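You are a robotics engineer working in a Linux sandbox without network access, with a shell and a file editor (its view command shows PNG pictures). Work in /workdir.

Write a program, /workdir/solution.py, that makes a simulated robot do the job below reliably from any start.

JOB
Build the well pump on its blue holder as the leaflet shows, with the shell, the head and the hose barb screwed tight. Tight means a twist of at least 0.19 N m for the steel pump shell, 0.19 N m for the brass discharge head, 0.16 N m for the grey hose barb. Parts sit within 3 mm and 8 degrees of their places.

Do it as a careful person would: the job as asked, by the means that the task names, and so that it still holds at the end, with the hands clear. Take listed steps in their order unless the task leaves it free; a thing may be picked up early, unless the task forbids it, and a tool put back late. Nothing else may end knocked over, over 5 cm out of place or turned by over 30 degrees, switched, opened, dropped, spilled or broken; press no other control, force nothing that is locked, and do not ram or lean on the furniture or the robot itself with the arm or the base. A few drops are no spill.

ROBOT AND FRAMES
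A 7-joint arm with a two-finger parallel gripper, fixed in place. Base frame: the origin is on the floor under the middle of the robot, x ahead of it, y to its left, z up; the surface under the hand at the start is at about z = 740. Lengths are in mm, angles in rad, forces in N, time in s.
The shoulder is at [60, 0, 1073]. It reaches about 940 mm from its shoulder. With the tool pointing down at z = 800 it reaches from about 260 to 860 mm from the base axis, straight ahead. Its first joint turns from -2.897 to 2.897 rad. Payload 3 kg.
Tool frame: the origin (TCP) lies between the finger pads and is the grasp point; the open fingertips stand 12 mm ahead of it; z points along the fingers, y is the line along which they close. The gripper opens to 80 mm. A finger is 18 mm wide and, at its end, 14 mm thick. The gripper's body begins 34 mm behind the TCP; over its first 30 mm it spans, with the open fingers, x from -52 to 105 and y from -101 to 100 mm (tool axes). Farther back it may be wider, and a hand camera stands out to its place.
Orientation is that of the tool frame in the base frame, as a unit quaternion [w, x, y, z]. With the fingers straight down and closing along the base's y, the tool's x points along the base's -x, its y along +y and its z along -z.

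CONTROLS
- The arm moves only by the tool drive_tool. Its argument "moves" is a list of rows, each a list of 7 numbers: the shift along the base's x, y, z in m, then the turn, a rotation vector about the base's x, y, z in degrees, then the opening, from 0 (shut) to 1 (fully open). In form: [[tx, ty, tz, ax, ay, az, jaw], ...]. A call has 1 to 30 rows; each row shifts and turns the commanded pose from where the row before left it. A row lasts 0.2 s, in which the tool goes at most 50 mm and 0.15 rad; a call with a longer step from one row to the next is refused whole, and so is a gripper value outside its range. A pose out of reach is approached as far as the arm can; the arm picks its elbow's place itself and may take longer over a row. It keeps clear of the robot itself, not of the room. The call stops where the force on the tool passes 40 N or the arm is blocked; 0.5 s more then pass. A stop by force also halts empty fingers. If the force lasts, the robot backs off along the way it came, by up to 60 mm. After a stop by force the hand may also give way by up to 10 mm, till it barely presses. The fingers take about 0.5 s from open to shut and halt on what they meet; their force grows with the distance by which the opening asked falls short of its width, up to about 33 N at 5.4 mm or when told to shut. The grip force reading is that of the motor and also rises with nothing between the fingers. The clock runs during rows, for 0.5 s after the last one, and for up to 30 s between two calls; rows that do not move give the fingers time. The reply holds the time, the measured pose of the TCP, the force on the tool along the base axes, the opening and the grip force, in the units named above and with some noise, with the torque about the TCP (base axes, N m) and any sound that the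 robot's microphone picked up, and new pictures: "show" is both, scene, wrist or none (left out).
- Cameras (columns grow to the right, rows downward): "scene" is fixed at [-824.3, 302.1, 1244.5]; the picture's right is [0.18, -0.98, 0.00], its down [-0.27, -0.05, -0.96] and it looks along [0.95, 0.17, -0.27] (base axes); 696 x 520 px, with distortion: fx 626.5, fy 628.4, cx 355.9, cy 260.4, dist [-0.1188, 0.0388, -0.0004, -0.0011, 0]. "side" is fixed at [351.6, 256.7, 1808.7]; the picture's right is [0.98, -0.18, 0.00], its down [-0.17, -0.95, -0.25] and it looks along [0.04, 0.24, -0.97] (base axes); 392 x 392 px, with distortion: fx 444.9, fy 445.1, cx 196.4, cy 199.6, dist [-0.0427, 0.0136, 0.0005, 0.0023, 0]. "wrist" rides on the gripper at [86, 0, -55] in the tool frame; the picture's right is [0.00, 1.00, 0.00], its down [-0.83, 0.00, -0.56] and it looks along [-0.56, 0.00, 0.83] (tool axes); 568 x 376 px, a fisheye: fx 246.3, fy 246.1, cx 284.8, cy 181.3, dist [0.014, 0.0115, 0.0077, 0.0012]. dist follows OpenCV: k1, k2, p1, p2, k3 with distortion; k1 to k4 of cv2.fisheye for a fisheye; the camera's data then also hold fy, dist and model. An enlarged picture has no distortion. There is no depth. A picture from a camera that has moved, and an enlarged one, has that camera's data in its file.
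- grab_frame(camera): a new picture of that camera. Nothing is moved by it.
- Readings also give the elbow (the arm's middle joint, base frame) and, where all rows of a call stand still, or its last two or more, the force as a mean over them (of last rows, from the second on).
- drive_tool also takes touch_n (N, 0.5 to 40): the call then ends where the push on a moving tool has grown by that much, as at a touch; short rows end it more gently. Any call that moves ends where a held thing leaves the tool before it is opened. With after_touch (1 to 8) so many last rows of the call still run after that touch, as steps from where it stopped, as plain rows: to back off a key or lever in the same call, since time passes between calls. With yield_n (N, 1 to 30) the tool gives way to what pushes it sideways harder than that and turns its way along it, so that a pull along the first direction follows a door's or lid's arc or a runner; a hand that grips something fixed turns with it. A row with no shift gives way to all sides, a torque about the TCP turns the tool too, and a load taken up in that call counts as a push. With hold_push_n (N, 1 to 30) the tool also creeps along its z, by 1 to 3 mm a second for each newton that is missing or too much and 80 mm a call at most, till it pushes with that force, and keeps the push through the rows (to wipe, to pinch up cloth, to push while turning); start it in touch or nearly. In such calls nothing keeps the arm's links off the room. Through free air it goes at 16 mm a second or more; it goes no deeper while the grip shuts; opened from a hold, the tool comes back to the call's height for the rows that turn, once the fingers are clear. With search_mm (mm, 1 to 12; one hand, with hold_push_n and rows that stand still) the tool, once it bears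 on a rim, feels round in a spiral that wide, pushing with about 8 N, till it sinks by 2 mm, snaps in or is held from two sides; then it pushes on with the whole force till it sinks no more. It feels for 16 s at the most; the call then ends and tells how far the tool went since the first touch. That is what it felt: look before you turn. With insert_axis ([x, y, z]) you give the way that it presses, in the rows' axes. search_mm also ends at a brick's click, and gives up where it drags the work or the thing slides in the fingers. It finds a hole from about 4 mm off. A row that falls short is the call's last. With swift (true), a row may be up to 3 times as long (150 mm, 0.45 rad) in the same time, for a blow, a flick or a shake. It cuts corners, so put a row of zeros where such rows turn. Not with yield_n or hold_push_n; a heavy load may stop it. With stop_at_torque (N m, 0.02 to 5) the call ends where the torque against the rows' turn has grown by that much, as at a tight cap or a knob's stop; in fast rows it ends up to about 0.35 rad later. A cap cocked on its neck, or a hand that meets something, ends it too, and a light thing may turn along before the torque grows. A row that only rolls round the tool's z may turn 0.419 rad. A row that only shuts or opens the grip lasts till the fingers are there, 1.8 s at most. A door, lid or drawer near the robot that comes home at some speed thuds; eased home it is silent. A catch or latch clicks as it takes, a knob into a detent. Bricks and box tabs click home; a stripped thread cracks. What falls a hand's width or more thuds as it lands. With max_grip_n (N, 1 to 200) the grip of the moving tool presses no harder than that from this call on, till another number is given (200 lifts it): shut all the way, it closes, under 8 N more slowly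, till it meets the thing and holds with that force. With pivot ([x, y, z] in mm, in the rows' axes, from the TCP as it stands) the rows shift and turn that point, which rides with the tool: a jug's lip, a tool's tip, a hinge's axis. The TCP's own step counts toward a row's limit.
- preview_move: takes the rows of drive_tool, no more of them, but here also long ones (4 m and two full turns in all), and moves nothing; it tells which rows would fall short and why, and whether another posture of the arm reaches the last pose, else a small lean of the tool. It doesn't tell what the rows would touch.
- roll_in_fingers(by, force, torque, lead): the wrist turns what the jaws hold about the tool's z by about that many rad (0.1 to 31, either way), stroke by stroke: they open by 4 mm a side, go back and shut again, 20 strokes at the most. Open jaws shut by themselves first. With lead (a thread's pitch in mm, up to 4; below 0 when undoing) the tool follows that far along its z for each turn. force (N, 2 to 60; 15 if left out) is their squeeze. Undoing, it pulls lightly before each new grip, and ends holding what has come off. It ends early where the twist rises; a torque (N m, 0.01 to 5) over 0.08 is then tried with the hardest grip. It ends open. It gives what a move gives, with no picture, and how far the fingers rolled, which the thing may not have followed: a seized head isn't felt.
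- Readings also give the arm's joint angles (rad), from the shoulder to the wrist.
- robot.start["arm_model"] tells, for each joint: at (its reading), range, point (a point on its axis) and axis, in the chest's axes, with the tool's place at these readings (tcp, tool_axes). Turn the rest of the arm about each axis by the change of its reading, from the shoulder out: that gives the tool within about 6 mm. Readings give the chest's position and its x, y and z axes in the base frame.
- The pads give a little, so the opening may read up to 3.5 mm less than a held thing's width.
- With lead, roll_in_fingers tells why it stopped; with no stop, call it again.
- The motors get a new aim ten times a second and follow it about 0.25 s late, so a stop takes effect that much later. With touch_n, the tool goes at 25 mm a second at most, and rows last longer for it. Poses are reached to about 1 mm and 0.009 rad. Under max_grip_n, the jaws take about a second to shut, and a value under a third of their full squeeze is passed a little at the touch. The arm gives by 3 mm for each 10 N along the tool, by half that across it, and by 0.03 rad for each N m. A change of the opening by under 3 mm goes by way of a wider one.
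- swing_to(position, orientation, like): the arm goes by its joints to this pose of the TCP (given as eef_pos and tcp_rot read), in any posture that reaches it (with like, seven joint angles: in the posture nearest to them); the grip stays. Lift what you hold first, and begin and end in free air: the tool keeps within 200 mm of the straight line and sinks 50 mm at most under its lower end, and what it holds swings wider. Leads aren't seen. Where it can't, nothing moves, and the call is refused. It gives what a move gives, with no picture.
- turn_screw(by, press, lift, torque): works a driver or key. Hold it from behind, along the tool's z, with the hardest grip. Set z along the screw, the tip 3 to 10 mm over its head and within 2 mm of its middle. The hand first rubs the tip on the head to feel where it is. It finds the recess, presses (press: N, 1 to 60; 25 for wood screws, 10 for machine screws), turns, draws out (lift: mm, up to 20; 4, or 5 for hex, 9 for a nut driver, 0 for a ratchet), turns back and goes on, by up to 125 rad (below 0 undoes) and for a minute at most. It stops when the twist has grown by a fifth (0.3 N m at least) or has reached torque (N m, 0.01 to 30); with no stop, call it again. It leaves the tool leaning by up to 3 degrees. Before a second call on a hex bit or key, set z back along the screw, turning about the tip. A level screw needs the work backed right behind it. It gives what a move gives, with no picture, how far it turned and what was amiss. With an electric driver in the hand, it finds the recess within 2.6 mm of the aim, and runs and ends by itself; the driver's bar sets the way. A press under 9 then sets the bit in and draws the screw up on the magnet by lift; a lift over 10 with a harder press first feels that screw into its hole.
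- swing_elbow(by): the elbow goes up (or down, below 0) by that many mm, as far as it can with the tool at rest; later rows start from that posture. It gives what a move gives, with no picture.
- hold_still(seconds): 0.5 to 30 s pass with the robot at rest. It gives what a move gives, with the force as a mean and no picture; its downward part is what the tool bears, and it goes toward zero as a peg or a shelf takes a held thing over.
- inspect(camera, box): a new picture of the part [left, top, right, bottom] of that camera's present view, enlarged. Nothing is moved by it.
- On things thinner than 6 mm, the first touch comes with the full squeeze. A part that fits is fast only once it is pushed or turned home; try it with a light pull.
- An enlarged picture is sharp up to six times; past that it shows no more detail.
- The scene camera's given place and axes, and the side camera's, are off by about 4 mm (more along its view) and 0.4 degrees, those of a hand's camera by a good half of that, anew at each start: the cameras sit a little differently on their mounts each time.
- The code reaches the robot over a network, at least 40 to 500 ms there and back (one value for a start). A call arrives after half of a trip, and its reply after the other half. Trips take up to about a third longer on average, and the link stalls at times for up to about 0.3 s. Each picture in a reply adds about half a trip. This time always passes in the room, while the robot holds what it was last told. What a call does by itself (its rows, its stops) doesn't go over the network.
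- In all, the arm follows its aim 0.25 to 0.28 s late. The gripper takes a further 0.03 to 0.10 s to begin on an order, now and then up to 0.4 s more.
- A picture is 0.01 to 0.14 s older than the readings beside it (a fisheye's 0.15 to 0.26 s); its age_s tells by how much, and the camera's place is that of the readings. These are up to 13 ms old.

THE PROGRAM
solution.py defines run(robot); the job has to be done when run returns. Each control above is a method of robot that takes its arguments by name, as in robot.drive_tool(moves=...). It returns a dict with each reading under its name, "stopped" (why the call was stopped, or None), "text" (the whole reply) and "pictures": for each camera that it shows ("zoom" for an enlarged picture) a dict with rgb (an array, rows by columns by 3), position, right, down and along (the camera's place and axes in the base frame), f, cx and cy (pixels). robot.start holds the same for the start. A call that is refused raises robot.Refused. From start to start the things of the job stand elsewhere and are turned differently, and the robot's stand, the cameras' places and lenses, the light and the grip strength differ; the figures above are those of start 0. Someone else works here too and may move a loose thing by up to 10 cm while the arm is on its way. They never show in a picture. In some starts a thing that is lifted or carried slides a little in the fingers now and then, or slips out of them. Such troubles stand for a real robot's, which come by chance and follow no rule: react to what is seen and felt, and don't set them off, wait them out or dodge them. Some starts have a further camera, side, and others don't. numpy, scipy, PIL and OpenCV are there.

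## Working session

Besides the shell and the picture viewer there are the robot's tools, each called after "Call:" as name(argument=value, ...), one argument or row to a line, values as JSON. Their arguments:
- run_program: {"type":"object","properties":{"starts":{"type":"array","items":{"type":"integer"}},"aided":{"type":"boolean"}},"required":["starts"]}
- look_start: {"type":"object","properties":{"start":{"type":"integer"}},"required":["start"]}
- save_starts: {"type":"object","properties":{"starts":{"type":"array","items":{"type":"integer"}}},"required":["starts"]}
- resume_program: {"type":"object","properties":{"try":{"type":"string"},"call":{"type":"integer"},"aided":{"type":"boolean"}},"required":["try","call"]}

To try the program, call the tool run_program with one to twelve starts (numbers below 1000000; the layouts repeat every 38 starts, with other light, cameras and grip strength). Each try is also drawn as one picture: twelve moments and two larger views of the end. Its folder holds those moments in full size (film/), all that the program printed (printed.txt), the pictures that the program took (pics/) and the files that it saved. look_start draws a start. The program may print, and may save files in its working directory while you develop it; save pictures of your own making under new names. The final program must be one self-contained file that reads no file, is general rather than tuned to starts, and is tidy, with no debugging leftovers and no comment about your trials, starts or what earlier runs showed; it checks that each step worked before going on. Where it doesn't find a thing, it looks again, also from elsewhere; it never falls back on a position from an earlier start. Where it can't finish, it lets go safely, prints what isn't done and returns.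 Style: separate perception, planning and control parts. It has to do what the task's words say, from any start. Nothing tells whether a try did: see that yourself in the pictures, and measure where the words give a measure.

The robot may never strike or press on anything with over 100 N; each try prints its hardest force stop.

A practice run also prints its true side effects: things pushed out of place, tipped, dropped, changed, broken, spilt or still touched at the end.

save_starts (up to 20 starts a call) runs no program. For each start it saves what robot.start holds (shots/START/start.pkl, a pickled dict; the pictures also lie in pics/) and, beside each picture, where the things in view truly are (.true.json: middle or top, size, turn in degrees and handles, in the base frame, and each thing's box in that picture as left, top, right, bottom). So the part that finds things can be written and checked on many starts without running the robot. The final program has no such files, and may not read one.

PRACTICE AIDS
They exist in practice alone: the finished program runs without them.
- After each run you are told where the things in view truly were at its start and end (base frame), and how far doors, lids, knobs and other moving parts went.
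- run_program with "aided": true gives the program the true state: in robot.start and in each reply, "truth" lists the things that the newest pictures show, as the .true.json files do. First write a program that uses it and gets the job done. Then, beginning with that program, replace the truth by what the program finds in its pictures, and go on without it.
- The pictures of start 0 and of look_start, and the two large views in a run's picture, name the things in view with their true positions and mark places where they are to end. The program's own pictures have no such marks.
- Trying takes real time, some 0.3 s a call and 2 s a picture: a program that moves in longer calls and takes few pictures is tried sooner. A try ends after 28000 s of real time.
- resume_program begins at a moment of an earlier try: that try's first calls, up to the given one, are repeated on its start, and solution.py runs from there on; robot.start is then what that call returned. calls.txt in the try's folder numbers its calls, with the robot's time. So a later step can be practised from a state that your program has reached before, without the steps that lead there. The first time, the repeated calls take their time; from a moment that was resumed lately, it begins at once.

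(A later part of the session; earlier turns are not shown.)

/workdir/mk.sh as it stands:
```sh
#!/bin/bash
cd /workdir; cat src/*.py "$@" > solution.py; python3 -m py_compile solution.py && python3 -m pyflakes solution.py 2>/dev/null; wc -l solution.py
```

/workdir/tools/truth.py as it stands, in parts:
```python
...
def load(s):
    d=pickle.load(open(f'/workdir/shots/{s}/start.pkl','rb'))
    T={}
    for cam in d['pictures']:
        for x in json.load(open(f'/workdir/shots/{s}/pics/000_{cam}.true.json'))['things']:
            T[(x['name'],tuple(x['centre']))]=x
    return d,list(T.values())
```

```bash
cd /workdir; cat src/i_job.py
```

```text
# =============================================================================
# The job
# =============================================================================

# Places in the holder's frame: those that the camera is aimed at from above, and its enlarged views.
STATIONS = [(40, -30), (-180, 0), (240, 0)]
MORE_STATIONS = [(-120, 110), (160, 110), (300, -140), (-200, -150)]
TILES = [(x, y) for x in (-220, 40, 300) for y in (-130, 130)]
CLOSE_RISE = 45.0           # how far over its grasp the hand takes a close look at a part
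SEAT_PLAY = 4.0             # how much too high a part that is home may look
GUIDING_GRIP = 4.0          # a grip, in N, in which a part can line up with the shaft
ATTEMPTS = 6
# For each try at putting a part on: how far it is set off the axis, and how far an impeller is turned.
FEELERS = [(reach * heading_vector(rad(way)), rad(spin)) for reach, way, spin in (
    (0, 0, 0), (0, 0, 0), (1, 0, 8), (1, 120, -8), (1, 240, 0), (0, 0, 20), (1.8, 60, -20), (1.8, 180, 0), (1.8, 300, 30))]


class Scout:
    """Takes the hand about the bench and keeps the world up to date with what its camera sees."""

    def __init__(self, robot):
        self.arm, self.chain, self.world = Arm(robot), Chain(robot.start), World()
        self.eye, self.plan = Eye(self.arm), Planner(self.chain, self.world)
        self.held = None            # the part in the fingers, with its pose in the tool frame
        self.surveyed = False       # whether the bench was surveyed since the last grasp

    def travel(self, visit):
        """Takes the tool to the pose above a visit, over everything on the bench."""
        obstacles, balls = self.world.obstacles(floor=LOOSE_TOP), hand_balls(self.arm.opening, self.held)
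        for _ in range(3):
            route = plan_route(self.chain, obstacles, balls, self.arm.joints, visit.posture_above)
            if route is None:
                break
            rise, stops = route
            if rise == 0 or self.arm.drive(self.arm.aim.shifted(rise * UP)):
                for posture in stops:
                    self.arm.swing(self.chain.tool_pose(posture), posture)
                return self.arm.move(visit.above)
        raise Setback("the arm finds no free way")

    def view(self, point, heading, leans=(20, 30, 40), distance=430, off_axis=rad(8)):
        """Aims the camera at a point and tells whether there was a way to."""
        visit = self.plan.view(point, heading, leans, distance, off_axis, self.arm.opening, self.arm.joints)
        if visit:
            self.travel(visit)
        return visit is not None

    def holder_candidates(self):
        """Places where the holder may be: from the first pictures, then from a look all round."""
        pictures = [Picture(data) for data in self.arm.robot.start["pictures"].values()]
        guesses = sorted(sum(map(holder_guesses, pictures), []), key=lambda guess: -guess[0])
        yield from thinned([spot for _, spot in guesses], 80)[:3]
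        for bearing in bearing_of(self.arm.pose.p - self.chain.shoulder) + rad([0, -45, 45, -90, 90, -135, 135]):
            if self.view(standing(self.chain.shoulder + 600 * heading_vector(bearing)).p, bearing):
                yield from [spot for _, spot in holder_guesses(self.eye.frame())]

    def find_holder(self):
        for spot in self.holder_candidates():
            if self.view(spot, bearing_of(spot - self.chain.shoulder)):
                fit = fit_holder(self.eye.look(spot + 50 * UP, 150), spot)
                if fit.match > 0.45:
                    return fit.pose.at_height(BENCH_Z)
        raise Setback("the blue holder was not found")

    def calibrate(self):
        """Measures the holder's place and the camera's mount together, from views all round the holder."""
        holder, pictures = self.world.holder, []
        middle = holder.p + 70 * UP
        self.arm.set_jaws(50)
        for heading, lean in ((340, 0), (30, 30), (150, 30), (200, 0)):
            if self.view(middle, holder.yaw + rad(heading), (lean, 15), 300, rad(5)):
                pictures.append(self.eye.look(middle, 105))
        tips = self.eye.look(self.arm.pose.p, 45, mask_hand=False)
        marks = [(tips, fingertip_outline(self.arm.opening), self.arm.pose)]
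        fit = Fit(holder, 0.0, 0, fingertip_mount(tips, self.arm.pose, self.arm.opening))
        for spread, reach in ((8, 8), (3, 3), (3, 1)):
            fit = fit_pose(pictures, holder_outline, fit.pose, (spread, spread, 2, 0, 0, 0.05), reach, fit.mount, marks)
        if len(pictures) < 3 or fit.match < 0.5:
            raise Setback("the holder could not be measured")
        self.world.holder, self.eye.mount = fit.pose, fit.mount

    def photograph(self, stations):
        """From each station, the whole view and then enlarged views of the bench."""
        holder, views = self.world.holder, []
        self.arm.set_jaws(FULL_OPENING)
        for x, y in stations:
            if self.view(holder.to_world([x, y, 0]), holder.yaw + np.pi / 2):
                views.append([self.eye.frame()] + [self.eye.look(holder.to_world([*tile, 0]), 165)
                                                   for tile in TILES if abs(tile[0] - x) < 300])
        if not views:
            raise Setback("the camera cannot be brought over the bench")
        return views

    def parts_in(self, stations):
        for picture in sum(stations, []):
            self.world.hide_fixed(picture)
        return find_parts(stations, self.world.wanted(), self.world.holder)

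    def survey(self, views=None):
        """Finds the loose parts and whatever else is on the bench; looks from elsewhere if one is missing."""
        world, views = self.world, views or self.photograph(STATIONS)
        for further in (MORE_STATIONS[:2], MORE_STATIONS[2:], []):
            world.parts = self.parts_in([[picture.copy() for picture in view[1:]] for view in views])
            if len(world.parts) == sum(world.wanted().values()) or not further:
                break
            views = views + self.photograph(further)
        frames = [view[0] for view in views[:len(STATIONS)]]
        for frame in frames:
            world.hide_fixed(frame)
        world.set_clutter(find_clutter(frames, world.holder))
        self.surveyed = True

    def explore(self):
        """Finds the holder, the leaflet and the parts, and measures the camera's mount."""
        world = self.world
        world.leaflet, self.eye.mount = None, np.zeros(6)
        world.holder = self.find_holder()
        views = self.photograph(STATIONS)
        frames = [view[0] for view in views] + [Picture(self.arm.robot.start["pictures"]["scene"])]
        world.leaflet = fit_leaflet(frames, world.holder).pose
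        self.calibrate()
        for picture in sum(views, []):
            picture.pose = picture.given.nudged(self.eye.mount)
        world.leaflet = fit_leaflet(frames, world.holder).pose
        self.survey(views)
        world.kit_area = [part.pose.p for part in world.parts]

    def bench_unchanged(self, part):
        """Whether the part still stands where it was seen, with no newcomer beside it."""
        def same(a, b):
            return a.kind == b.kind and gap(a.pose.p, b.pose.p) < 8

        seen = self.parts_in([[self.eye.look(part.pose.p, 170)]])
        return (any(same(other, part) for other in seen)
                and all(other.score < CLEAR_SIGHTING or any(same(other, known) for known in self.world.parts)
                        for other in seen))

    def look_at(self, part):
        shape = SHAPES[part.kind]
        return self.eye.look(part.pose.to_world(shape.height / 2 * UP), np.hypot(shape.radius, shape.height / 2) + 8)

    def height_on_pump(self, step, highest, from_here=False):
        """How high the step's part sits on the pump, if it shows there up to a height.

        The first view in which it is down at its rest settles the matter.
        """
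        holder, height = self.world.holder, None
        heights = np.arange(step.rest - 5, highest + 5, 0.5)
        point = holder.p + (heights.mean() + SHAPES[step.kind].height / 2) * UP
        radius = np.hypot((np.ptp(heights) + SHAPES[step.kind].height) / 2, SHAPES[step.kind].radius) + 8
        heading = self.arm.pose.yaw
        for side in [None] * from_here + [0, 100]:
            if side is None or self.view(point, heading + rad(side), (-15, 0), 250, 0.0):
                fit = fit_on_axis(self.eye.look(point, radius), step.kind, holder, heights)
                if fit.match > 0.45 and fit.count > 30:
                    height = fit.pose.p[2] - holder.p[2]
                    if height < step.rest + SEAT_PLAY:
                        break
        return height


class Builder(Scout):
    """Handles the parts and builds the pump."""

    def take(self, part, visit):
        """Grips a part and lifts it."""
        arm, grip = self.arm, GRIPS[part.kind]
        arm.set_jaws(grip.width + JAW_PLAY)
        self.travel(visit)
        surveyed, self.surveyed = self.surveyed, False
        if not surveyed and not self.bench_unchanged(part):
            raise Setback(f"the bench round the {part.kind} does not look as before")
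        arm.move(visit.pose.shifted(CLOSE_RISE * UP), step=15, touch_n=8)
        fit = fit_close(self.look_at(part), part)
        if fit.match < 0.35:
            raise Setback(f"the {part.kind} does not show where it was")
        goal = visit.pose.shifted(fit.pose.p - part.pose.p)
        arm.move(goal.shifted(CLOSE_RISE * UP))
        arm.move(goal, step=8, touch_n=8)
        arm.settle(goal, within=0.5, tries=3)
        arm.set_jaws(0, max_grip_n=grip.force)
        if not grip.holds(arm.opening):
            raise Setback(f"the fingers closed to {arm.opening} mm on the {part.kind}")
        pose = arm.pose.inverse() @ fit.pose
        self.held = Part(part.kind, pose.shifted([0, -pose.to_world(grip.height * UP)[1], 0]))
        self.world.parts.remove(part)
        if self.plan.on_pump(part.pose.p):
            arm.rise(LOOK_RISE, step=10, touch_n=20)
        else:
            arm.rise(LOOK_RISE)

    def look_at_held(self):
        """Measures the held part's pose anew, and tells whether it is much as it was."""
        part = Part(self.held.kind, self.arm.pose @ self.held.pose)
        if not GRIPS[part.kind].holds(self.arm.opening):
            raise Setback(f"the {part.kind} has left the fingers")
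        pose = fit_held(self.look_at(part), part, self.arm.pose).pose
        self.held = Part(part.kind, self.arm.pose.inverse() @ pose)
        return np.linalg.norm(pose.p - part.pose.p) < 3 and pose.tilt < rad(4)

    def carry(self, make_plan):
        """Takes the held part to the visit of a plan, which is made anew if the part has slid."""
        for _ in range(3):
            plan = make_plan()
            if plan is None:
                raise Setback(f"there is no way to put the {self.held.kind} down as it is held")
            self.travel(plan[0])
            if self.look_at_held():
                return plan
        raise Setback(f"the {self.held.kind} does not keep still in the fingers")

    def held_height(self):
        """The height of the held part's foot over the holder's."""
        return (self.arm.pose @ self.held.pose).p[2] - self.world.holder.p[2]

    def let_go(self, play, rise):
        self.arm.set_jaws(self.arm.opening + play)
        self.held = None
        self.arm.rise(rise)

    def put_down(self, keep_free=None):
        """Stands the held part on an open place of the bench."""
        _, pose = self.carry(lambda: self.plan.parking(self.held, self.arm.joints, keep_free))
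        goal = pose @ self.held.pose.inverse()
        self.arm.move(goal.shifted(6 * UP), step=15, touch_n=8)
        self.arm.drive(goal.shifted(-3 * UP), step=1.5, touch_n=4)
        self.world.parts.append(Part(self.held.kind, pose))
        self.let_go(JAW_PLAY, LOOK_RISE)

    def make_way(self, parts):
        """Moves one of the parts to an open place, or else what keeps the hand from one."""
        plan = self.plan.first_move(parts, self.arm.joints)
        if plan:
            self.take(*plan)
            self.put_down(None if plan[0] in parts else parts[0])
        return plan is not None

    def bring_within_reach(self):
        """Moves the parts that the growing pump would shut in."""
        for _ in range(4):
            parts = self.plan.soon_out_of_reach(self.arm.joints)
            if not parts or not self.make_way(parts):
                return

    def fetch(self, step):
        """Ends with the step's part in the fingers, held so that it can be put on."""
        for _ in range(6):
            parts = self.world.parts_of(step.kind)
            parts = [part for part in parts if self.plan.on_pump(part.pose.p)] or parts
            if not parts:
                raise Setback(f"no {step.kind} was found on the bench")
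            plan = self.plan.best_grasp(parts, self.plan.fitting_leans(step), self.arm.joints)
            if plan:
                return self.take(*plan)
            if not self.make_way(parts):
                break
        raise Setback(f"the hand cannot get at the {step.kind}")

    def lower(self, step, at, lowest):
        """One try at lowering the held part by feel; at(height) is the tool pose for a height of its foot."""
        arm, tip = self.arm, self.held.pose.p
        bottom = at(lowest - 3 * (lowest < step.rest + 1))
        if self.held_height() > step.gate + 15:
            arm.settle(at(self.held_height()), tip, within=0.7, tries=3)
        if not arm.drive(at(step.gate), step=6, touch_n=6):
            return False
        arm.settle(at(step.gate), tip)
        arm.drive(at(step.captive - 2) if step.captive else bottom, step=2.5, touch_n=8)
        if self.held_height() < step.captive:
            arm.drive(bottom, step=4, touch_n=8, max_grip_n=GUIDING_GRIP)
            return True
        return self.held_height() < lowest + 2.5 and GRIPS[step.kind].holds(arm.opening)

    def put_on(self, step):
        """Lowers the held part onto the pump and lets go; tells at what height."""
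        arm, plan = self.arm, None
        for offset, spin in FEELERS:
            plan = plan or self.carry(lambda: self.plan.placing(step, self.held, arm.joints))
            _, yaw, lowest = plan
            yaw += spin * (step.kind == "impeller")
            if self.lower(step, lambda z: self.plan.pump_goal(self.held, z, yaw).shifted(offset), lowest):
                height = self.held_height()
                self.world.built.append(step)
                self.let_go(RELEASE_PLAY, step.hover - height)
                return height
            arm.rise(step.hover - self.held_height(), step=10, touch_n=20)
            if not self.look_at_held():
                plan = None
        raise Setback(f"the {step.kind} does not go onto the pump")

    def twist_held(self, limit):
        """Grips hard and turns by small steps; tells the twist that the part bore, up to the limit."""
        arm = self.arm
        arm.drive(arm.aim, pause=2)
        idle, twist = arm.reading["torque"][2], 0.0
        arm.set_jaws(0)
        for _ in range(20):
            arm.move(Pose(arm.aim.p, turn(-0.01 * UP) @ arm.aim.R), pause=2)
            twist = arm.reading["torque"][2] - idle
            if twist >= limit:
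                break
        return twist

    def screw_tight(self, step):
        """Screws down the part that rests on its thread, until it bears more than the twist asked for."""
        arm, grip = self.arm, WRENCH_GRIPS[step.kind]
        visit = self.plan.wrench(step, arm.joints)
        if visit is None:
            raise Setback(f"the hand cannot get over the {step.kind}")
        arm.set_jaws(grip.width + JAW_PLAY, max_grip_n=200)
        self.travel(visit)
        arm.move(visit.pose, step=8, touch_n=8)
        arm.settle(visit.pose)
        twist = 0.0
        for _ in range(5):
            reply = arm.call("roll_in_fingers", by=31, force=20, torque=1.6 * step.twist, lead=THREAD_PITCH)
            arm.jaw = arm.opening
            if reply["stopped"]:
                twist = self.twist_held(1.2 * step.twist)
                arm.set_jaws(grip.width + JAW_PLAY)
                if twist >= 1.2 * step.twist:
                    break
        arm.move(arm.aim.at_height(visit.above.p[2]))
        if twist < 1.2 * step.twist:
            raise Setback(f"the {step.kind} does not get tight")

    def free_hand(self):
        """Lifts the hand clear and stands what it holds on the bench; what jams on the pump is left there."""
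        arm = self.arm
        clear = arm.aim.at_height(max(arm.aim.p[2], self.plan.clear_height(arm.pose, self.held)))
        if self.held:
            jammed = not arm.drive(clear, step=10, touch_n=20) and self.plan.on_pump((arm.pose @ self.held.pose).p)
            if jammed or not GRIPS[self.held.kind].holds(arm.opening):
                self.held = None
        if self.held:
            return self.put_down()
        arm.set_jaws(arm.jaw or arm.opening + RELEASE_PLAY)
        arm.drive(clear, step=20)

    def recover(self, step):
        """Frees the hand and finds the parts afresh, also the step's part if it is on the pump."""
        world = self.world
        self.free_hand()
        self.survey()
        if step not in world.built and len(world.parts_of(step.kind)) < world.wanted()[step.kind]:
            height = self.height_on_pump(step, max(step.rest, step.gate - 4))
            if height is not None and height < step.rest + SEAT_PLAY:
                world.built.append(step)
            elif height is not None:
                world.parts.append(Part(step.kind, world.holder.shifted(height * UP)))

    def carry_out(self, step):
        if step not in self.world.built:
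            if step is STEPS[0] or step.kind == "shell":
                self.bring_within_reach()
            self.fetch(step)
            released = self.put_on(step)
            height = self.height_on_pump(step, released, from_here=released < step.rest + 3)
            if height is not None and height > step.rest + SEAT_PLAY:
                self.world.built.remove(step)
                raise Setback(f"the {step.kind} sits too high")
        if step.twist:
            self.screw_tight(step)

    def persist(self, action, recover):
        """Tries an action until it works, and tells whether it did."""
        for attempt in range(ATTEMPTS):
            try:
                if attempt:
                    recover()
                action()
                return True
            except Setback as setback:
                print(f"Setback: {setback}.")
        return False

    def withdraw(self):
        """Leaves the hand empty and clear of the work."""
        arm = self.arm
        if not self.persist(self.free_hand, lambda: None) and self.held:
            arm.drive(arm.aim.at_height(BENCH_Z), step=5, touch_n=4)
            arm.set_jaws(arm.opening + JAW_PLAY)
        arm.drive(arm.aim.shifted(80 * UP))


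def run(robot):
    builder, left = Builder(robot), list(STEPS)
    if builder.persist(builder.explore, lambda: None):
        while left and builder.persist(lambda: builder.carry_out(left[0]), lambda: builder.recover(left[0])):
            left.pop(0)
        builder.withdraw()
    print("Not done: " + ", ".join(map(str, left)) if left else "The pump is built and screwed tight.")
```

```bash
cd /workdir; ./mk.sh exp/debug.py; cp solution.py /tmp/sol_024.py
```

```text
1882 solution.py
```

Call:
run_program(
  starts=[3,7,11,13,15,16,19,20,21,24,31,33],
)

```text
start 3: the simulator could not run this start; take another

start 7: the program crashed; ended at 135 s after 60 calls; force stops 0; side effects: none; picture: runs/024_start7/film.png
truly, at the start (base frame, mm): intake screen middle [410.0, 660.0, 751.0], turned -80.0 degrees; cream impeller middle [-2.0, 771.0, 750.0], turned 169.0 degrees; black diffuser middle [24.0, 691.0, 752.0], turned 43.0 degrees; cream impeller middle [54.0, 467.0, 750.0], turned -62.0 degrees; black diffuser middle [71.0, 782.0, 752.0], turned -106.0 degrees; cream impeller middle [413.0, 795.0, 750.0], turned 152.0 degrees; black diffuser middle [104.0, 664.0, 752.0], turned 155.0 degrees; cream impeller middle [193.0, 738.0, 750.0], turned -101.0 degrees; black diffuser middle [93.0, 551.0, 752.0], turned -163.0 degrees; green top bearing middle [203.0, 524.0, 750.0], turned -72.0 degrees; orange check poppet middle [499.0, 470.0, 752.0], turned -94.0 degrees; steel pump shell middle [316.0, 500.0, 794.0], turned 116.0 degrees; brass discharge head middle [524.0, 674.0, 762.0], turned -65.0 degrees; grey hose barb middle [311.0, 707.0, 762.0], turned 22.0 degrees
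truly, at the end (base frame, mm): intake screen middle [215.0, 637.0, 789.0], turned -61.0 degrees; cream impeller middle [-2.0, 771.0, 750.0], turned 169.0 degrees; black diffuser middle [24.0, 691.0, 752.0], turned 43.0 degrees; cream impeller middle [54.0, 467.0, 750.0], turned -62.0 degrees; black diffuser middle [71.0, 782.0, 752.0], turned -106.0 degrees; cream impeller middle [413.0, 795.0, 750.0], turned 152.0 degrees; black diffuser middle [104.0, 664.0, 752.0], turned 155.0 degrees; cream impeller middle [193.0, 738.0, 750.0], turned -101.0 degrees; black diffuser middle [93.0, 551.0, 752.0], turned -163.0 degrees; green top bearing middle [203.0, 524.0, 750.0], turned -72.0 degrees; orange check poppet middle [499.0, 470.0, 752.0], turned -94.0 degrees; steel pump shell middle [316.0, 500.0, 794.0], turned 116.0 degrees; brass discharge head middle [524.0, 674.0, 762.0], turned -65.0 degrees; grey hose barb middle [311.0, 707.0, 762.0], turned 22.0 degrees; well pump leaflet middle [268.0, 962.0, 873.0], turned 3.0 degrees; long copper riser middle [608.0, 674.0, 782.0], turned 0.0 degrees
Traceback (most recent call last):
  File "solution.py", line 1881, in run
    try: _run(_Robot(robot))
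         ~~~~^^^^^^^^^^^^^^^
  File "solution.py", line 1810, in run
    while left and builder.persist(lambda: builder.carry_out(left[0]), lambda: builder.recover(left[0])):
                   ~~~~~~~~~~~~~~~^^^^^^^^^^^^^^^^^^^^^^^^^^^^^^^^^^^^^^^^^^^^^^^^^^^^^^^^^^^^^^^^^^^^^^
  File "solution.py", line 1792, in persist
    action()
    ~~~~~~^^
  File "solution.py", line 1810, in <lambda>
    while left and builder.persist(lambda: builder.carry_out(left[0]), lambda: builder.recover(left[0])):
                                           ~~~~~~~~~~~~~~~~~^^^^^^^^^
  File "solution.py", line 1842, in g
    try: r = f(*a, **k)
             ~^^^^^^^^^
  File "solution.py", line 1779, in carry_out
    height = self.height_on_pump(step, released, from_here=released < step.rest + 3)
  File "solution.py", line 1573, in height_on_pump
    for side in [None] * from_here + [0, 100]:
                ~~~~~~~^~~~~~~~~~~
TypeError: can't multiply sequence by non-int of type 'numpy.bool'

start 11: the simulator could not run this start; take another

start 13: the simulator could not run this start; take another

start 15: the program crashed; ended at 121 s after 66 calls; force stops 0; side effects: none; picture: runs/024_start15/film.png
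truly, at the start (base frame, mm): intake screen middle [799.0, -7.0, 751.0], turned -160.0 degrees; cream impeller middle [646.0, 319.0, 750.0], turned 1.0 degrees; black diffuser middle [572.0, 147.0, 752.0], turned -103.0 degrees; cream impeller middle [548.0, 266.0, 750.0], turned -127.0 degrees; black diffuser middle [420.0, 237.0, 752.0], turned -148.0 degrees; cream impeller middle [814.0, 252.0, 750.0], turned -32.0 degrees; black diffuser middle [492.0, 346.0, 752.0], turned 67.0 degrees; cream impeller middle [871.0, 205.0, 750.0], turned -1.0 degrees; black diffuser middle [479.0, 195.0, 752.0], turned -40.0 degrees; green top bearing middle [942.0, 22.0, 750.0], turned 179.0 degrees; orange check poppet middle [697.0, 370.0, 752.0], turned 128.0 degrees; steel pump shell middle [849.0, 73.0, 794.0], turned 108.0 degrees; brass discharge head middle [656.0, 50.0, 762.0], turned -1.0 degrees; grey hose barb middle [852.0, -58.0, 762.0], turned -124.0 degrees
truly, at the end (base frame, mm): intake screen middle [709.0, 193.0, 789.0], turned -147.0 degrees; cream impeller middle [646.0, 319.0, 750.0], turned 1.0 degrees; black diffuser middle [572.0, 147.0, 752.0], turned -103.0 degrees; cream impeller middle [548.0, 266.0, 750.0], turned -127.0 degrees; black diffuser middle [420.0, 237.0, 752.0], turned -148.0 degrees; cream impeller middle [814.0, 252.0, 750.0], turned -32.0 degrees; black diffuser middle [492.0, 346.0, 752.0], turned 67.0 degrees; cream impeller middle [871.0, 205.0, 750.0], turned -1.0 degrees; black diffuser middle [479.0, 195.0, 752.0], turned -40.0 degrees; green top bearing middle [942.0, 22.0, 750.0], turned 179.0 degrees; orange check poppet middle [697.0, 370.0, 752.0], turned 128.0 degrees; steel pump shell middle [849.0, 73.0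, 794.0], turned 108.0 degrees; brass discharge head middle [656.0, 50.0, 762.0], turned -1.0 degrees; grey hose barb middle [852.0, -58.0, 762.0], turned -124.0 degrees; well pump leaflet middle [908.0, 452.0, 873.0], turned -51.0 degrees; long copper riser middle [1013.0, -59.0, 782.0], turned -45.0 degrees
Traceback (most recent call last):
  File "solution.py", line 1881, in run
    try: _run(_Robot(robot))
         ~~~~^^^^^^^^^^^^^^^
  File "solution.py", line 1810, in run
    while left and builder.persist(lambda: builder.carry_out(left[0]), lambda: builder.recover(left[0])):
                   ~~~~~~~~~~~~~~~^^^^^^^^^^^^^^^^^^^^^^^^^^^^^^^^^^^^^^^^^^^^^^^^^^^^^^^^^^^^^^^^^^^^^^
  File "solution.py", line 1792, in persist
    action()
    ~~~~~~^^
  File "solution.py", line 1810, in <lambda>
    while left and builder.persist(lambda: builder.carry_out(left[0]), lambda: builder.recover(left[0])):
                                           ~~~~~~~~~~~~~~~~~^^^^^^^^^
  File "solution.py", line 1842, in g
    try: r = f(*a, **k)
             ~^^^^^^^^^
  File "solution.py", line 1779, in carry_out
    height = self.height_on_pump(step, released, from_here=released < step.rest + 3)
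  File "solution.py", line 1573, in height_on_pump
    for side in [None] * from_here + [0, 100]:
                ~~~~~~~^~~~~~~~~~~
TypeError: can't multiply sequence by non-int of type 'numpy.bool'

start 16: the simulator could not run this start; take another

start 19: the program crashed; ended at 160 s after 85 calls; force stops 0; side effects: none; picture: runs/024_start19/film.png
truly, at the start (base frame, mm): intake screen middle [308.0, 430.0, 751.0], turned 71.0 degrees; cream impeller middle [324.0, 604.0, 750.0], turned -88.0 degrees; black diffuser middle [-19.0, 450.0, 752.0], turned -78.0 degrees; cream impeller middle [92.0, 463.0, 750.0], turned 92.0 degrees; black diffuser middle [57.0, 641.0, 752.0], turned 5.0 degrees; cream impeller middle [225.0, 430.0, 750.0], turned 69.0 degrees; black diffuser middle [98.0, 529.0, 752.0], turned -163.0 degrees; cream impeller middle [39.0, 723.0, 750.0], turned -53.0 degrees; black diffuser middle [261.0, 519.0, 752.0], turned 20.0 degrees; green top bearing middle [173.0, 534.0, 750.0], turned -99.0 degrees; orange check poppet middle [230.0, 769.0, 752.0], turned 89.0 degrees; steel pump shell middle [413.0, 760.0, 794.0], turned 83.0 degrees; brass discharge head middle [405.0, 478.0, 762.0], turned 118.0 degrees; grey hose barb middle [366.0, 679.0, 762.0], turned 47.0 degrees
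truly, at the end (base frame, mm): intake screen middle [215.0, 638.0, 789.0], turned 85.0 degrees; cream impeller middle [324.0, 604.0, 750.0], turned -88.0 degrees; black diffuser middle [-19.0, 450.0, 752.0], turned -78.0 degrees; cream impeller middle [92.0, 463.0, 750.0], turned 92.0 degrees; black diffuser middle [57.0, 641.0, 752.0], turned 5.0 degrees; cream impeller middle [225.0, 430.0, 750.0], turned 69.0 degrees; black diffuser middle [98.0, 529.0, 752.0], turned -163.0 degrees; cream impeller middle [39.0, 723.0, 750.0], turned -53.0 degrees; black diffuser middle [261.0, 519.0, 752.0], turned 20.0 degrees; green top bearing middle [173.0, 534.0, 750.0], turned -99.0 degrees; orange check poppet middle [15.0, 558.0, 752.0], turned 134.0 degrees; steel pump shell middle [413.0, 760.0, 794.0], turned 83.0 degrees; brass discharge head middle [405.0, 478.0, 762.0], turned 118.0 degrees; grey hose barb middle [366.0, 679.0, 762.0], turned 47.0 degrees; well pump leaflet middle [321.0, 926.0, 873.0], turned -3.0 degrees; long copper riser middle [608.0, 674.0, 782.0], turned 0.0 degrees
Traceback (most recent call last):
  File "solution.py", line 1881, in run
    try: _run(_Robot(robot))
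         ~~~~^^^^^^^^^^^^^^^
  File "solution.py", line 1810, in run
    while left and builder.persist(lambda: builder.carry_out(left[0]), lambda: builder.recover(left[0])):
                   ~~~~~~~~~~~~~~~^^^^^^^^^^^^^^^^^^^^^^^^^^^^^^^^^^^^^^^^^^^^^^^^^^^^^^^^^^^^^^^^^^^^^^
  File "solution.py", line 1792, in persist
    action()
    ~~~~~~^^
  File "solution.py", line 1810, in <lambda>
    while left and builder.persist(lambda: builder.carry_out(left[0]), lambda: builder.recover(left[0])):
                                           ~~~~~~~~~~~~~~~~~^^^^^^^^^
  File "solution.py", line 1842, in g
    try: r = f(*a, **k)
             ~^^^^^^^^^
  File "solution.py", line 1779, in carry_out
    height = self.height_on_pump(step, released, from_here=released < step.rest + 3)
  File "solution.py", line 1573, in height_on_pump
    for side in [None] * from_here + [0, 100]:
                ~~~~~~~^~~~~~~~~~~
TypeError: can't multiply sequence by non-int of type 'numpy.bool'

start 20: the simulator could not run this start; take another

start 21: the program crashed; ended at 94 s after 65 calls; force stops 0; side effects: none; picture: runs/024_start21/film.png
truly, at the start (base frame, mm): intake screen middle [480.0, 443.0, 751.0], turned -159.0 degrees; cream impeller middle [189.0, 536.0, 750.0], turned -118.0 degrees; black diffuser middle [359.0, 422.0, 752.0], turned 62.0 degrees; cream impeller middle [337.0, 746.0, 750.0], turned 128.0 degrees; black diffuser middle [272.0, 567.0, 752.0], turned 14.0 degrees; cream impeller middle [408.0, 744.0, 750.0], turned -9.0 degrees; black diffuser middle [272.0, 704.0, 752.0], turned -177.0 degrees; cream impeller middle [159.0, 672.0, 750.0], turned -179.0 degrees; black diffuser middle [160.0, 745.0, 752.0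], turned 159.0 degrees; green top bearing middle [357.0, 511.0, 750.0], turned -55.0 degrees; orange check poppet middle [687.0, 573.0, 752.0], turned 74.0 degrees; steel pump shell middle [596.0, 574.0, 794.0], turned 100.0 degrees; brass discharge head middle [562.0, 723.0, 762.0], turned 128.0 degrees; grey hose barb middle [509.0, 626.0, 762.0], turned -156.0 degrees; blue tape reel middle [-50.0, 503.0, 748.0], turned 0.0 degrees
truly, at the end (base frame, mm): intake screen middle [365.0, 639.0, 789.0], turned -170.0 degrees; cream impeller middle [189.0, 536.0, 750.0], turned -118.0 degrees; black diffuser middle [359.0, 422.0, 752.0], turned 62.0 degrees; cream impeller middle [337.0, 746.0, 750.0], turned 128.0 degrees; black diffuser middle [272.0, 567.0, 752.0], turned 14.0 degrees; cream impeller middle [408.0, 744.0, 750.0], turned -9.0 degrees; black diffuser middle [272.0, 704.0, 752.0], turned -177.0 degrees; cream impeller middle [159.0, 672.0, 750.0], turned -179.0 degrees; black diffuser middle [160.0, 745.0, 752.0], turned 159.0 degrees; green top bearing middle [357.0, 511.0, 750.0], turned -55.0 degrees; orange check poppet middle [687.0, 573.0, 752.0], turned 74.0 degrees; steel pump shell middle [596.0, 574.0, 794.0], turned 100.0 degrees; brass discharge head middle [562.0, 723.0, 762.0], turned 128.0 degrees; grey hose barb middle [509.0, 626.0, 762.0], turned -156.0 degrees; well pump leaflet middle [413.0, 950.0, 873.0], turned -3.0 degrees; long copper riser middle [758.0, 674.0, 782.0], turned 0.0 degrees
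Traceback (most recent call last):
  File "solution.py", line 1881, in run
    try: _run(_Robot(robot))
         ~~~~^^^^^^^^^^^^^^^
  File "solution.py", line 1810, in run
    while left and builder.persist(lambda: builder.carry_out(left[0]), lambda: builder.recover(left[0])):
                   ~~~~~~~~~~~~~~~^^^^^^^^^^^^^^^^^^^^^^^^^^^^^^^^^^^^^^^^^^^^^^^^^^^^^^^^^^^^^^^^^^^^^^
  File "solution.py", line 1792, in persist
    action()
    ~~~~~~^^
  File "solution.py", line 1810, in <lambda>
    while left and builder.persist(lambda: builder.carry_out(left[0]), lambda: builder.recover(left[0])):
                                           ~~~~~~~~~~~~~~~~~^^^^^^^^^
  File "solution.py", line 1842, in g
    try: r = f(*a, **k)
             ~^^^^^^^^^
  File "solution.py", line 1779, in carry_out
    height = self.height_on_pump(step, released, from_here=released < step.rest + 3)
  File "solution.py", line 1573, in height_on_pump
    for side in [None] * from_here + [0, 100]:
                ~~~~~~~^~~~~~~~~~~
TypeError: can't multiply sequence by non-int of type 'numpy.bool'

start 24: the simulator could not run this start; take another

start 31: the simulator could not run this start; take another

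start 33: the simulator could not run this start; take another
```

```bash
cd /workdir; ls -d runs/024*; for d in runs/024_start3 runs/024_start11; do ls $d; tail -3 $d/log.txt; tail -3 $d/calls.txt; done; free -m; df -h /workdir /tmp | cat; du -sh runs
```

```text
runs/024_start11
runs/024_start13
runs/024_start15
runs/024_start16
runs/024_start19
runs/024_start20
runs/024_start21
runs/024_start24
runs/024_start3
runs/024_start31
runs/024_start33
runs/024_start7
log.txt
pics
printed.txt
solution.py
[27 t30.6 c8] leaflet [ 50.6 225.5   0. ] 0.6
[41 t64.0 c11] holder [ 228.35 -532.37  740.02] -2.361 mount [-0.96 -0.35  0.3   1.5   2.    3.01]
[41 t64.0 c17] leaflet [ 48.7 226.3   0. ] 0.58
log.txt
pics
printed.txt
solution.py
[3 t8.8 c2] fit_holder [164.07 640.85 745.29] 0.91
[27 t24.6 c8] leaflet [-57.1 216.9   0. ] 0.65
               total        used        free      shared  buff/cache   available
Mem:            3984         357        3586          13         262        3627
Swap:              0           0           0
Filesystem      Size  Used Avail Use% Mounted on
/dev/vda        252G  2.7G   79G   4% /
/dev/vda        252G  2.7G   79G   4% /
1.1G	runstail: cannot open 'runs/024_start3/calls.txt' for reading: No such file or directory
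tail: cannot open 'runs/024_start11/calls.txt' for reading: No such file or directory
```

```bash
cd /workdir; dmesg 2>/dev/null | grep -i -E "oom|killed" | tail -8; cat tools/dev.py; ls runs/024_start7/pics | head -60 | tr '\n' ' '; python3 -c "
from PIL import Image
import glob
for f in sorted(glob.glob('/workdir/runs/024_start7/pics/*.png'))[:12]: print(f.split('/')[-1], Image.open(f).size)"
```

```text
import sys,glob,json,pickle,os,time
from PIL import Image
exec('\n'.join(open(f).read() for f in sorted(glob.glob('/workdir/src/*.py'))))
def loaddata(f):
    f=f.rsplit('.',1)[0]; p=json.load(open(f+'.json')); p['rgb']=np.array(Image.open(f+'.png').convert('RGB')); return p
def loadpic(f,mount=None):
    p=Picture(loaddata(f))
    if mount is not None: p.pose=p.given.nudged(mount)
    return p
def draw(pic,outline,pose,im=None,col=(255,0,0),gamma=.7):
    if im is None: im=(255*(pic.rgb/255)**gamma).astype(np.uint8)
    _,px,_=placed_edges(pic,outline,pose)
    for u,v in px: cv2.circle(im,(int(u*16),int(v*16)),14,col,-1,cv2.LINE_AA,4)
    return im
def tile(ims,n,out='/tmp/a.png',scale=1):
    ims=[cv2.resize(i,None,fx=scale,fy=scale,interpolation=cv2.INTER_AREA) for i in ims]
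    h=max(i.shape[0] for i in ims); w=max(i.shape[1] for i in ims); M=np.zeros((h*(-(-len(ims)//n)),w*n,3),np.uint8)
    for k,i in enumerate(ims): M[k//n*h:k//n*h+i.shape[0],k%n*w:k%n*w+i.shape[1]]=i
    Image.fromarray(M).save(out)
def text(im,s,y=16,col=(255,255,0),sc=.55): cv2.putText(im,s,(3,y),0,sc,col,1,cv2.LINE_AA); return im
M10=np.array([-0.2271,2.3164,2.7921,.0043,.0033,.0003])
def loadsurvey(d):
    L=pickle.load(open(f'{d}/survey.pkl','rb')); out={}
    for k,v in L.items():
        if isinstance(v,dict) and 'focal' in v:
            p=Picture(dict(rgb=v['rgb'],f=v['focal'][0],fy=v['focal'][1],cx=v['centre'][0],cy=v['centre'][1],model=v['model'],dist=v['dist'],right=[1,0,0],down=[0,1,0],along=[0,0,1]),Pose(v['p'],v['R']))
            p.pose=p.given.nudged(L['mount'])
            if k!='tip':
                for c in hand_blocks(v['opening']): p.hide(Pose(*v['tool']).to_world(c))
            out[k]=p
    return Pose(*L['H']),out,L
import re
def runinfo(d):
    """holder, mount, looks and log lines of a run"""
    st=pickle.load(open(f'{d}/state2.pkl','rb')); looks=pickle.load(open(f'{d}/looks.pkl','rb'))
    log=[(int(l.split(' ')[0][1:]),l.split('] ',1)[1].strip()) for l in open(f'{d}/log.txt') if l.strip()]
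    files=sorted((f for f in glob.glob(f'{d}/pics/*.png') if '/000_' not in f),key=lambda f:int(os.path.basename(f).split('_')[0]))[-len(looks):]
    def pic(n,mask=True):
        f=files[sorted(looks).index(n)]; r=looks[n]; tool=pose_of(r)
        p=Picture(loaddata(f),tool@CAMERA_IN_TOOL); p.pose=p.given.nudged(st['mount']); p.tool=tool; p.opening=r['opening']
        for c in hand_blocks(r['opening']) if mask else (): p.hide(tool.to_world(c))
        return p
    return Pose(*st['holder']),log,pic
000_scene.json 000_scene.png 000_side.json 000_side.png 000_wrist.json 000_wrist.png 004_zoom.json 004_zoom.png 009_wrist.json 009_wrist.png 010_zoom.json 010_zoom.png 011_zoom.json 011_zoom.png 012_zoom.json 012_zoom.png 013_zoom.json 013_zoom.png 014_zoom.json 014_zoom.png 015_zoom.json 015_zoom.png 019_wrist.json 019_wrist.png 020_zoom.json 020_zoom.png 021_zoom.json 021_zoom.png 022_zoom.json 022_zoom.png 023_zoom.json 023_zoom.png 027_wrist.json 027_wrist.png 028_zoom.json 028_zoom.png 029_zoom.json 029_zoom.png 030_zoom.json 030_zoom.png 031_zoom.json 031_zoom.png 036_zoom.json 036_zoom.png 040_zoom.json 040_zoom.png 044_zoom.json 044_zoom.png 048_zoom.json 048_zoom.png 049_zoom.json 049_zoom.png 056_zoom.json 056_zoom.png 066_zoom.json 066_zoom.png 000_scene.png (696, 520)
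000_side.png (392, 392)
000_wrist.png (568, 376)
004_zoom.png (568, 568)
009_wrist.png (568, 376)
010_zoom.png (568, 568)
011_zoom.png (568, 568)
012_zoom.png (568, 568)
013_zoom.png (568, 568)
014_zoom.png (568, 568)
015_zoom.png (568, 568)
019_wrist.png (568, 376)
```

```bash
cd /workdir; cat tools/ed.py; cat tools/truth.py; cat /tmp/plan.py; ls shots/1 shots/1/pics; python3 -c "
import json,pickle
t=json.load(open('/workdir/shots/1/pics/000_side.true.json')) if __import__('os').path.exists('/workdir/shots/1/pics/000_side.true.json') else json.load(open('/workdir/shots/1/pics/000_scene.true.json'))
print(str(t)[:900])
s=pickle.load(open('/workdir/shots/1/start.pkl','rb')); print(s.keys())"
```

```text
def sub(f,pairs):
    f='/workdir/'+f; s=open(f).read()
    for a,b in pairs:
        assert s.count(a)==1,(f,s.count(a),a)
        s=s.replace(a,b)
    open(f,'w').write(s)
def between(f,a,b,new):
    """replace from the start of text a up to (not including) text b; b=None: to the end"""
    f='/workdir/'+f; s=open(f).read(); assert s.count(a)==1,(f,a); i=s.index(a); j=len(s) if b is None else s.index(b,i+1)
    open(f,'w').write(s[:i]+new+s[j:])
import json,pickle,numpy as np
KINDS=['screen','impeller','diffuser','bearing','poppet','shell','head','barb']
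def kind(name):
    for k in KINDS:
        if name.endswith(k): return k
def load(s):
    d=pickle.load(open(f'/workdir/shots/{s}/start.pkl','rb'))
    T={}
    for cam in d['pictures']:
        for x in json.load(open(f'/workdir/shots/{s}/pics/000_{cam}.true.json'))['things']:
            T[(x['name'],tuple(x['centre']))]=x
    return d,list(T.values())
exec(open('/workdir/tools/dev.py').read())
sys.path.insert(0,'/workdir/tools'); import truth
HS=pickle.load(open('/workdir/tools/holders.pkl','rb'))
def world(s):
    st,T=truth.load(s); w=World(); xy,yaw=HS[s]; yaw=round(yaw/(np.pi/4))*np.pi/4 if s!=5 else -np.pi/4
    w.holder=standing(xy,740,yaw)
    w.parts=[Part(truth.kind(x['name']),standing(x['centre'])) for x in T if truth.kind(x['name'])]
    lf=[x for x in T if x['name']=='well pump leaflet']
    if lf: w.leaflet=standing(lf[0]['centre'],740,rad(lf[0]['yaw']))@standing((0,-97),0)
    else: w.leaflet=Pose(*pickle.load(open('/tmp/leaf.pkl','rb'))[s])
    w.kit_area=[p.pose.p for p in w.parts]
    w.clutter=np.array([[*w.holder.to_world([x,y,0])[:2],12,835] for x in range(360,480,20) for y in range(-100,61,20)]+[[*w.holder.to_world([x,y,0])[:2],12,800] for x in (-440,-420,-400,-380) for y in range(-160,81,20)])
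    return st,w
if __name__=='__main__':
  for s in map(int,sys.argv[1:]):
    t=time.time(); st,w=world(s); c=Chain(st); P=Planner(c,w); q=np.array(st['joint angles']); log=[]
    def take(part,v):
        global q
        r=plan_route(c,w.obstacles(floor=LOOSE_TOP),hand_balls(GRIPS[part.kind].width+14),q,v.posture_above)
        if r is None: log.append('NOROUTE')
        q=v.posture_above; w.parts.remove(part); return Part(part.kind,v.pose.inverse()@part.pose)
    def park(part,v,keep=None):
        global q
        h=take(part,v); r=P.parking(h,q,keep)
        if r is None: log.append('NOPARK'); w.parts.append(part); return
        if plan_route(c,w.obstacles(floor=LOOSE_TOP),hand_balls(GRIPS[part.kind].width,h),q,r[0].posture_above) is None: log.append('NOROUTE')
        w.parts.append(Part(h.kind,r[1])); q=r[0].posture_above
    for step in STEPS:
        if step.number in (2,12):
            for p in P.soon_out_of_reach(q):
                r=P.best_grasp([p],LEANS,q); log.append('early-'+p.kind+('' if r else '?'))
                if r: park(*r)
        leans=P.fitting_leans(step)
        if s==0: print(step,np.degrees(leans))
        for k in range(5):
            mine=[p for p in w.parts if p.kind==step.kind]; r=P.best_grasp(mine,leans,q)
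            if r: break
            r2=P.best_grasp(mine,LEANS,q)
            if r2: log.append(f'fetch{step.number}'); park(*r2); continue
            b=next(filter(None,(P.blocker(p,q) for p in mine)),None)
            if b: log.append(f'block{step.number}-{b[0].kind}'); park(*b,mine[0]); continue
            break
        if not r: log.append(f'FAIL{step.number} {w.holder.to_local(mine[0].pose.p).round()} r{gap(mine[0].pose.p,c.shoulder):.0f}'); w.parts.remove(mine[0]); w.built.append(step); continue
        h=take(*r); pl=P.placing(step,h,q); lean=round(np.degrees(np.arccos(-r[1].pose.R[2,2])))
        if pl is None: log.append(f'NOPLACE{step.number}')
        else:
            if plan_route(c,w.obstacles(floor=LOOSE_TOP),hand_balls(GRIPS[h.kind].width,h),q,pl[0].posture_above) is None: log.append('NOROUTE')
            q=pl[0].posture_above; log.append(str(lean))
        w.built.append(step)
        if step.twist:
            v=P.wrench(step,q)
            if v is None: log.append('NOWRENCH')
            else: q=v.posture_above
    print(s,round(time.time()-t),' '.join(log),flush=True)
shots/1:
pics
start.pkl

shots/1/pics:
000_scene.json
000_scene.png
000_scene.true.json
000_side.json
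000_side.png
000_side.true.json
000_wrist.json
000_wrist.png
000_wrist.true.json
{'time_s': 0.0, 'things': [{'name': 'intake screen', 'centre': [917.0, 227.0, 751.0], 'size': [53.0, 53.0, 22.0], 'yaw': 58.0, 'tilt': 0, 'foot_top_z': [740.0, 762.0], 'box': [271, 128, 288, 146]}, {'name': 'cream impeller', 'centre': [377.0, 474.0, 750.0], 'size': [36.0, 36.0, 20.0], 'yaw': -163.0, 'tilt': 0, 'foot_top_z': [740.0, 760.0], 'box': [104, 224, 116, 237]}, {'name': 'black diffuser', 'centre': [447.0, 331.0, 752.0], 'size': [47.0, 47.0, 24.0], 'yaw': 173.0, 'tilt': 0, 'foot_top_z': [740.0, 764.0], 'box': [154, 230, 171, 248]}, {'name': 'cream impeller', 'centre': [552.0, 478.0, 750.0], 'size': [36.0, 36.0, 20.0], 'yaw': 13.0, 'tilt': 0, 'foot_top_z': [740.0, 760.0], 'box': [138, 178, 150, 190]}, {'name': 'black diffuser', 'centre': [539.0, 649.0, 752.0], 'size': [47.0, 47.0, 24.0], 'yaw': 63.0, 'tilt': 0, 'foot_top_z': [740.0, 764.0], 'box': [89, 148, 106, 164]}, {'name': 'cr
dict_keys(['stopped', 'text', 't', 'eef_pos', 'tcp_rot', 'ft_force', 'torque', 'opening', 'finger_force', 'joint angles', 'elbow', 'chest position', 'chest axes', 'pictures', 'arm_model'])
```

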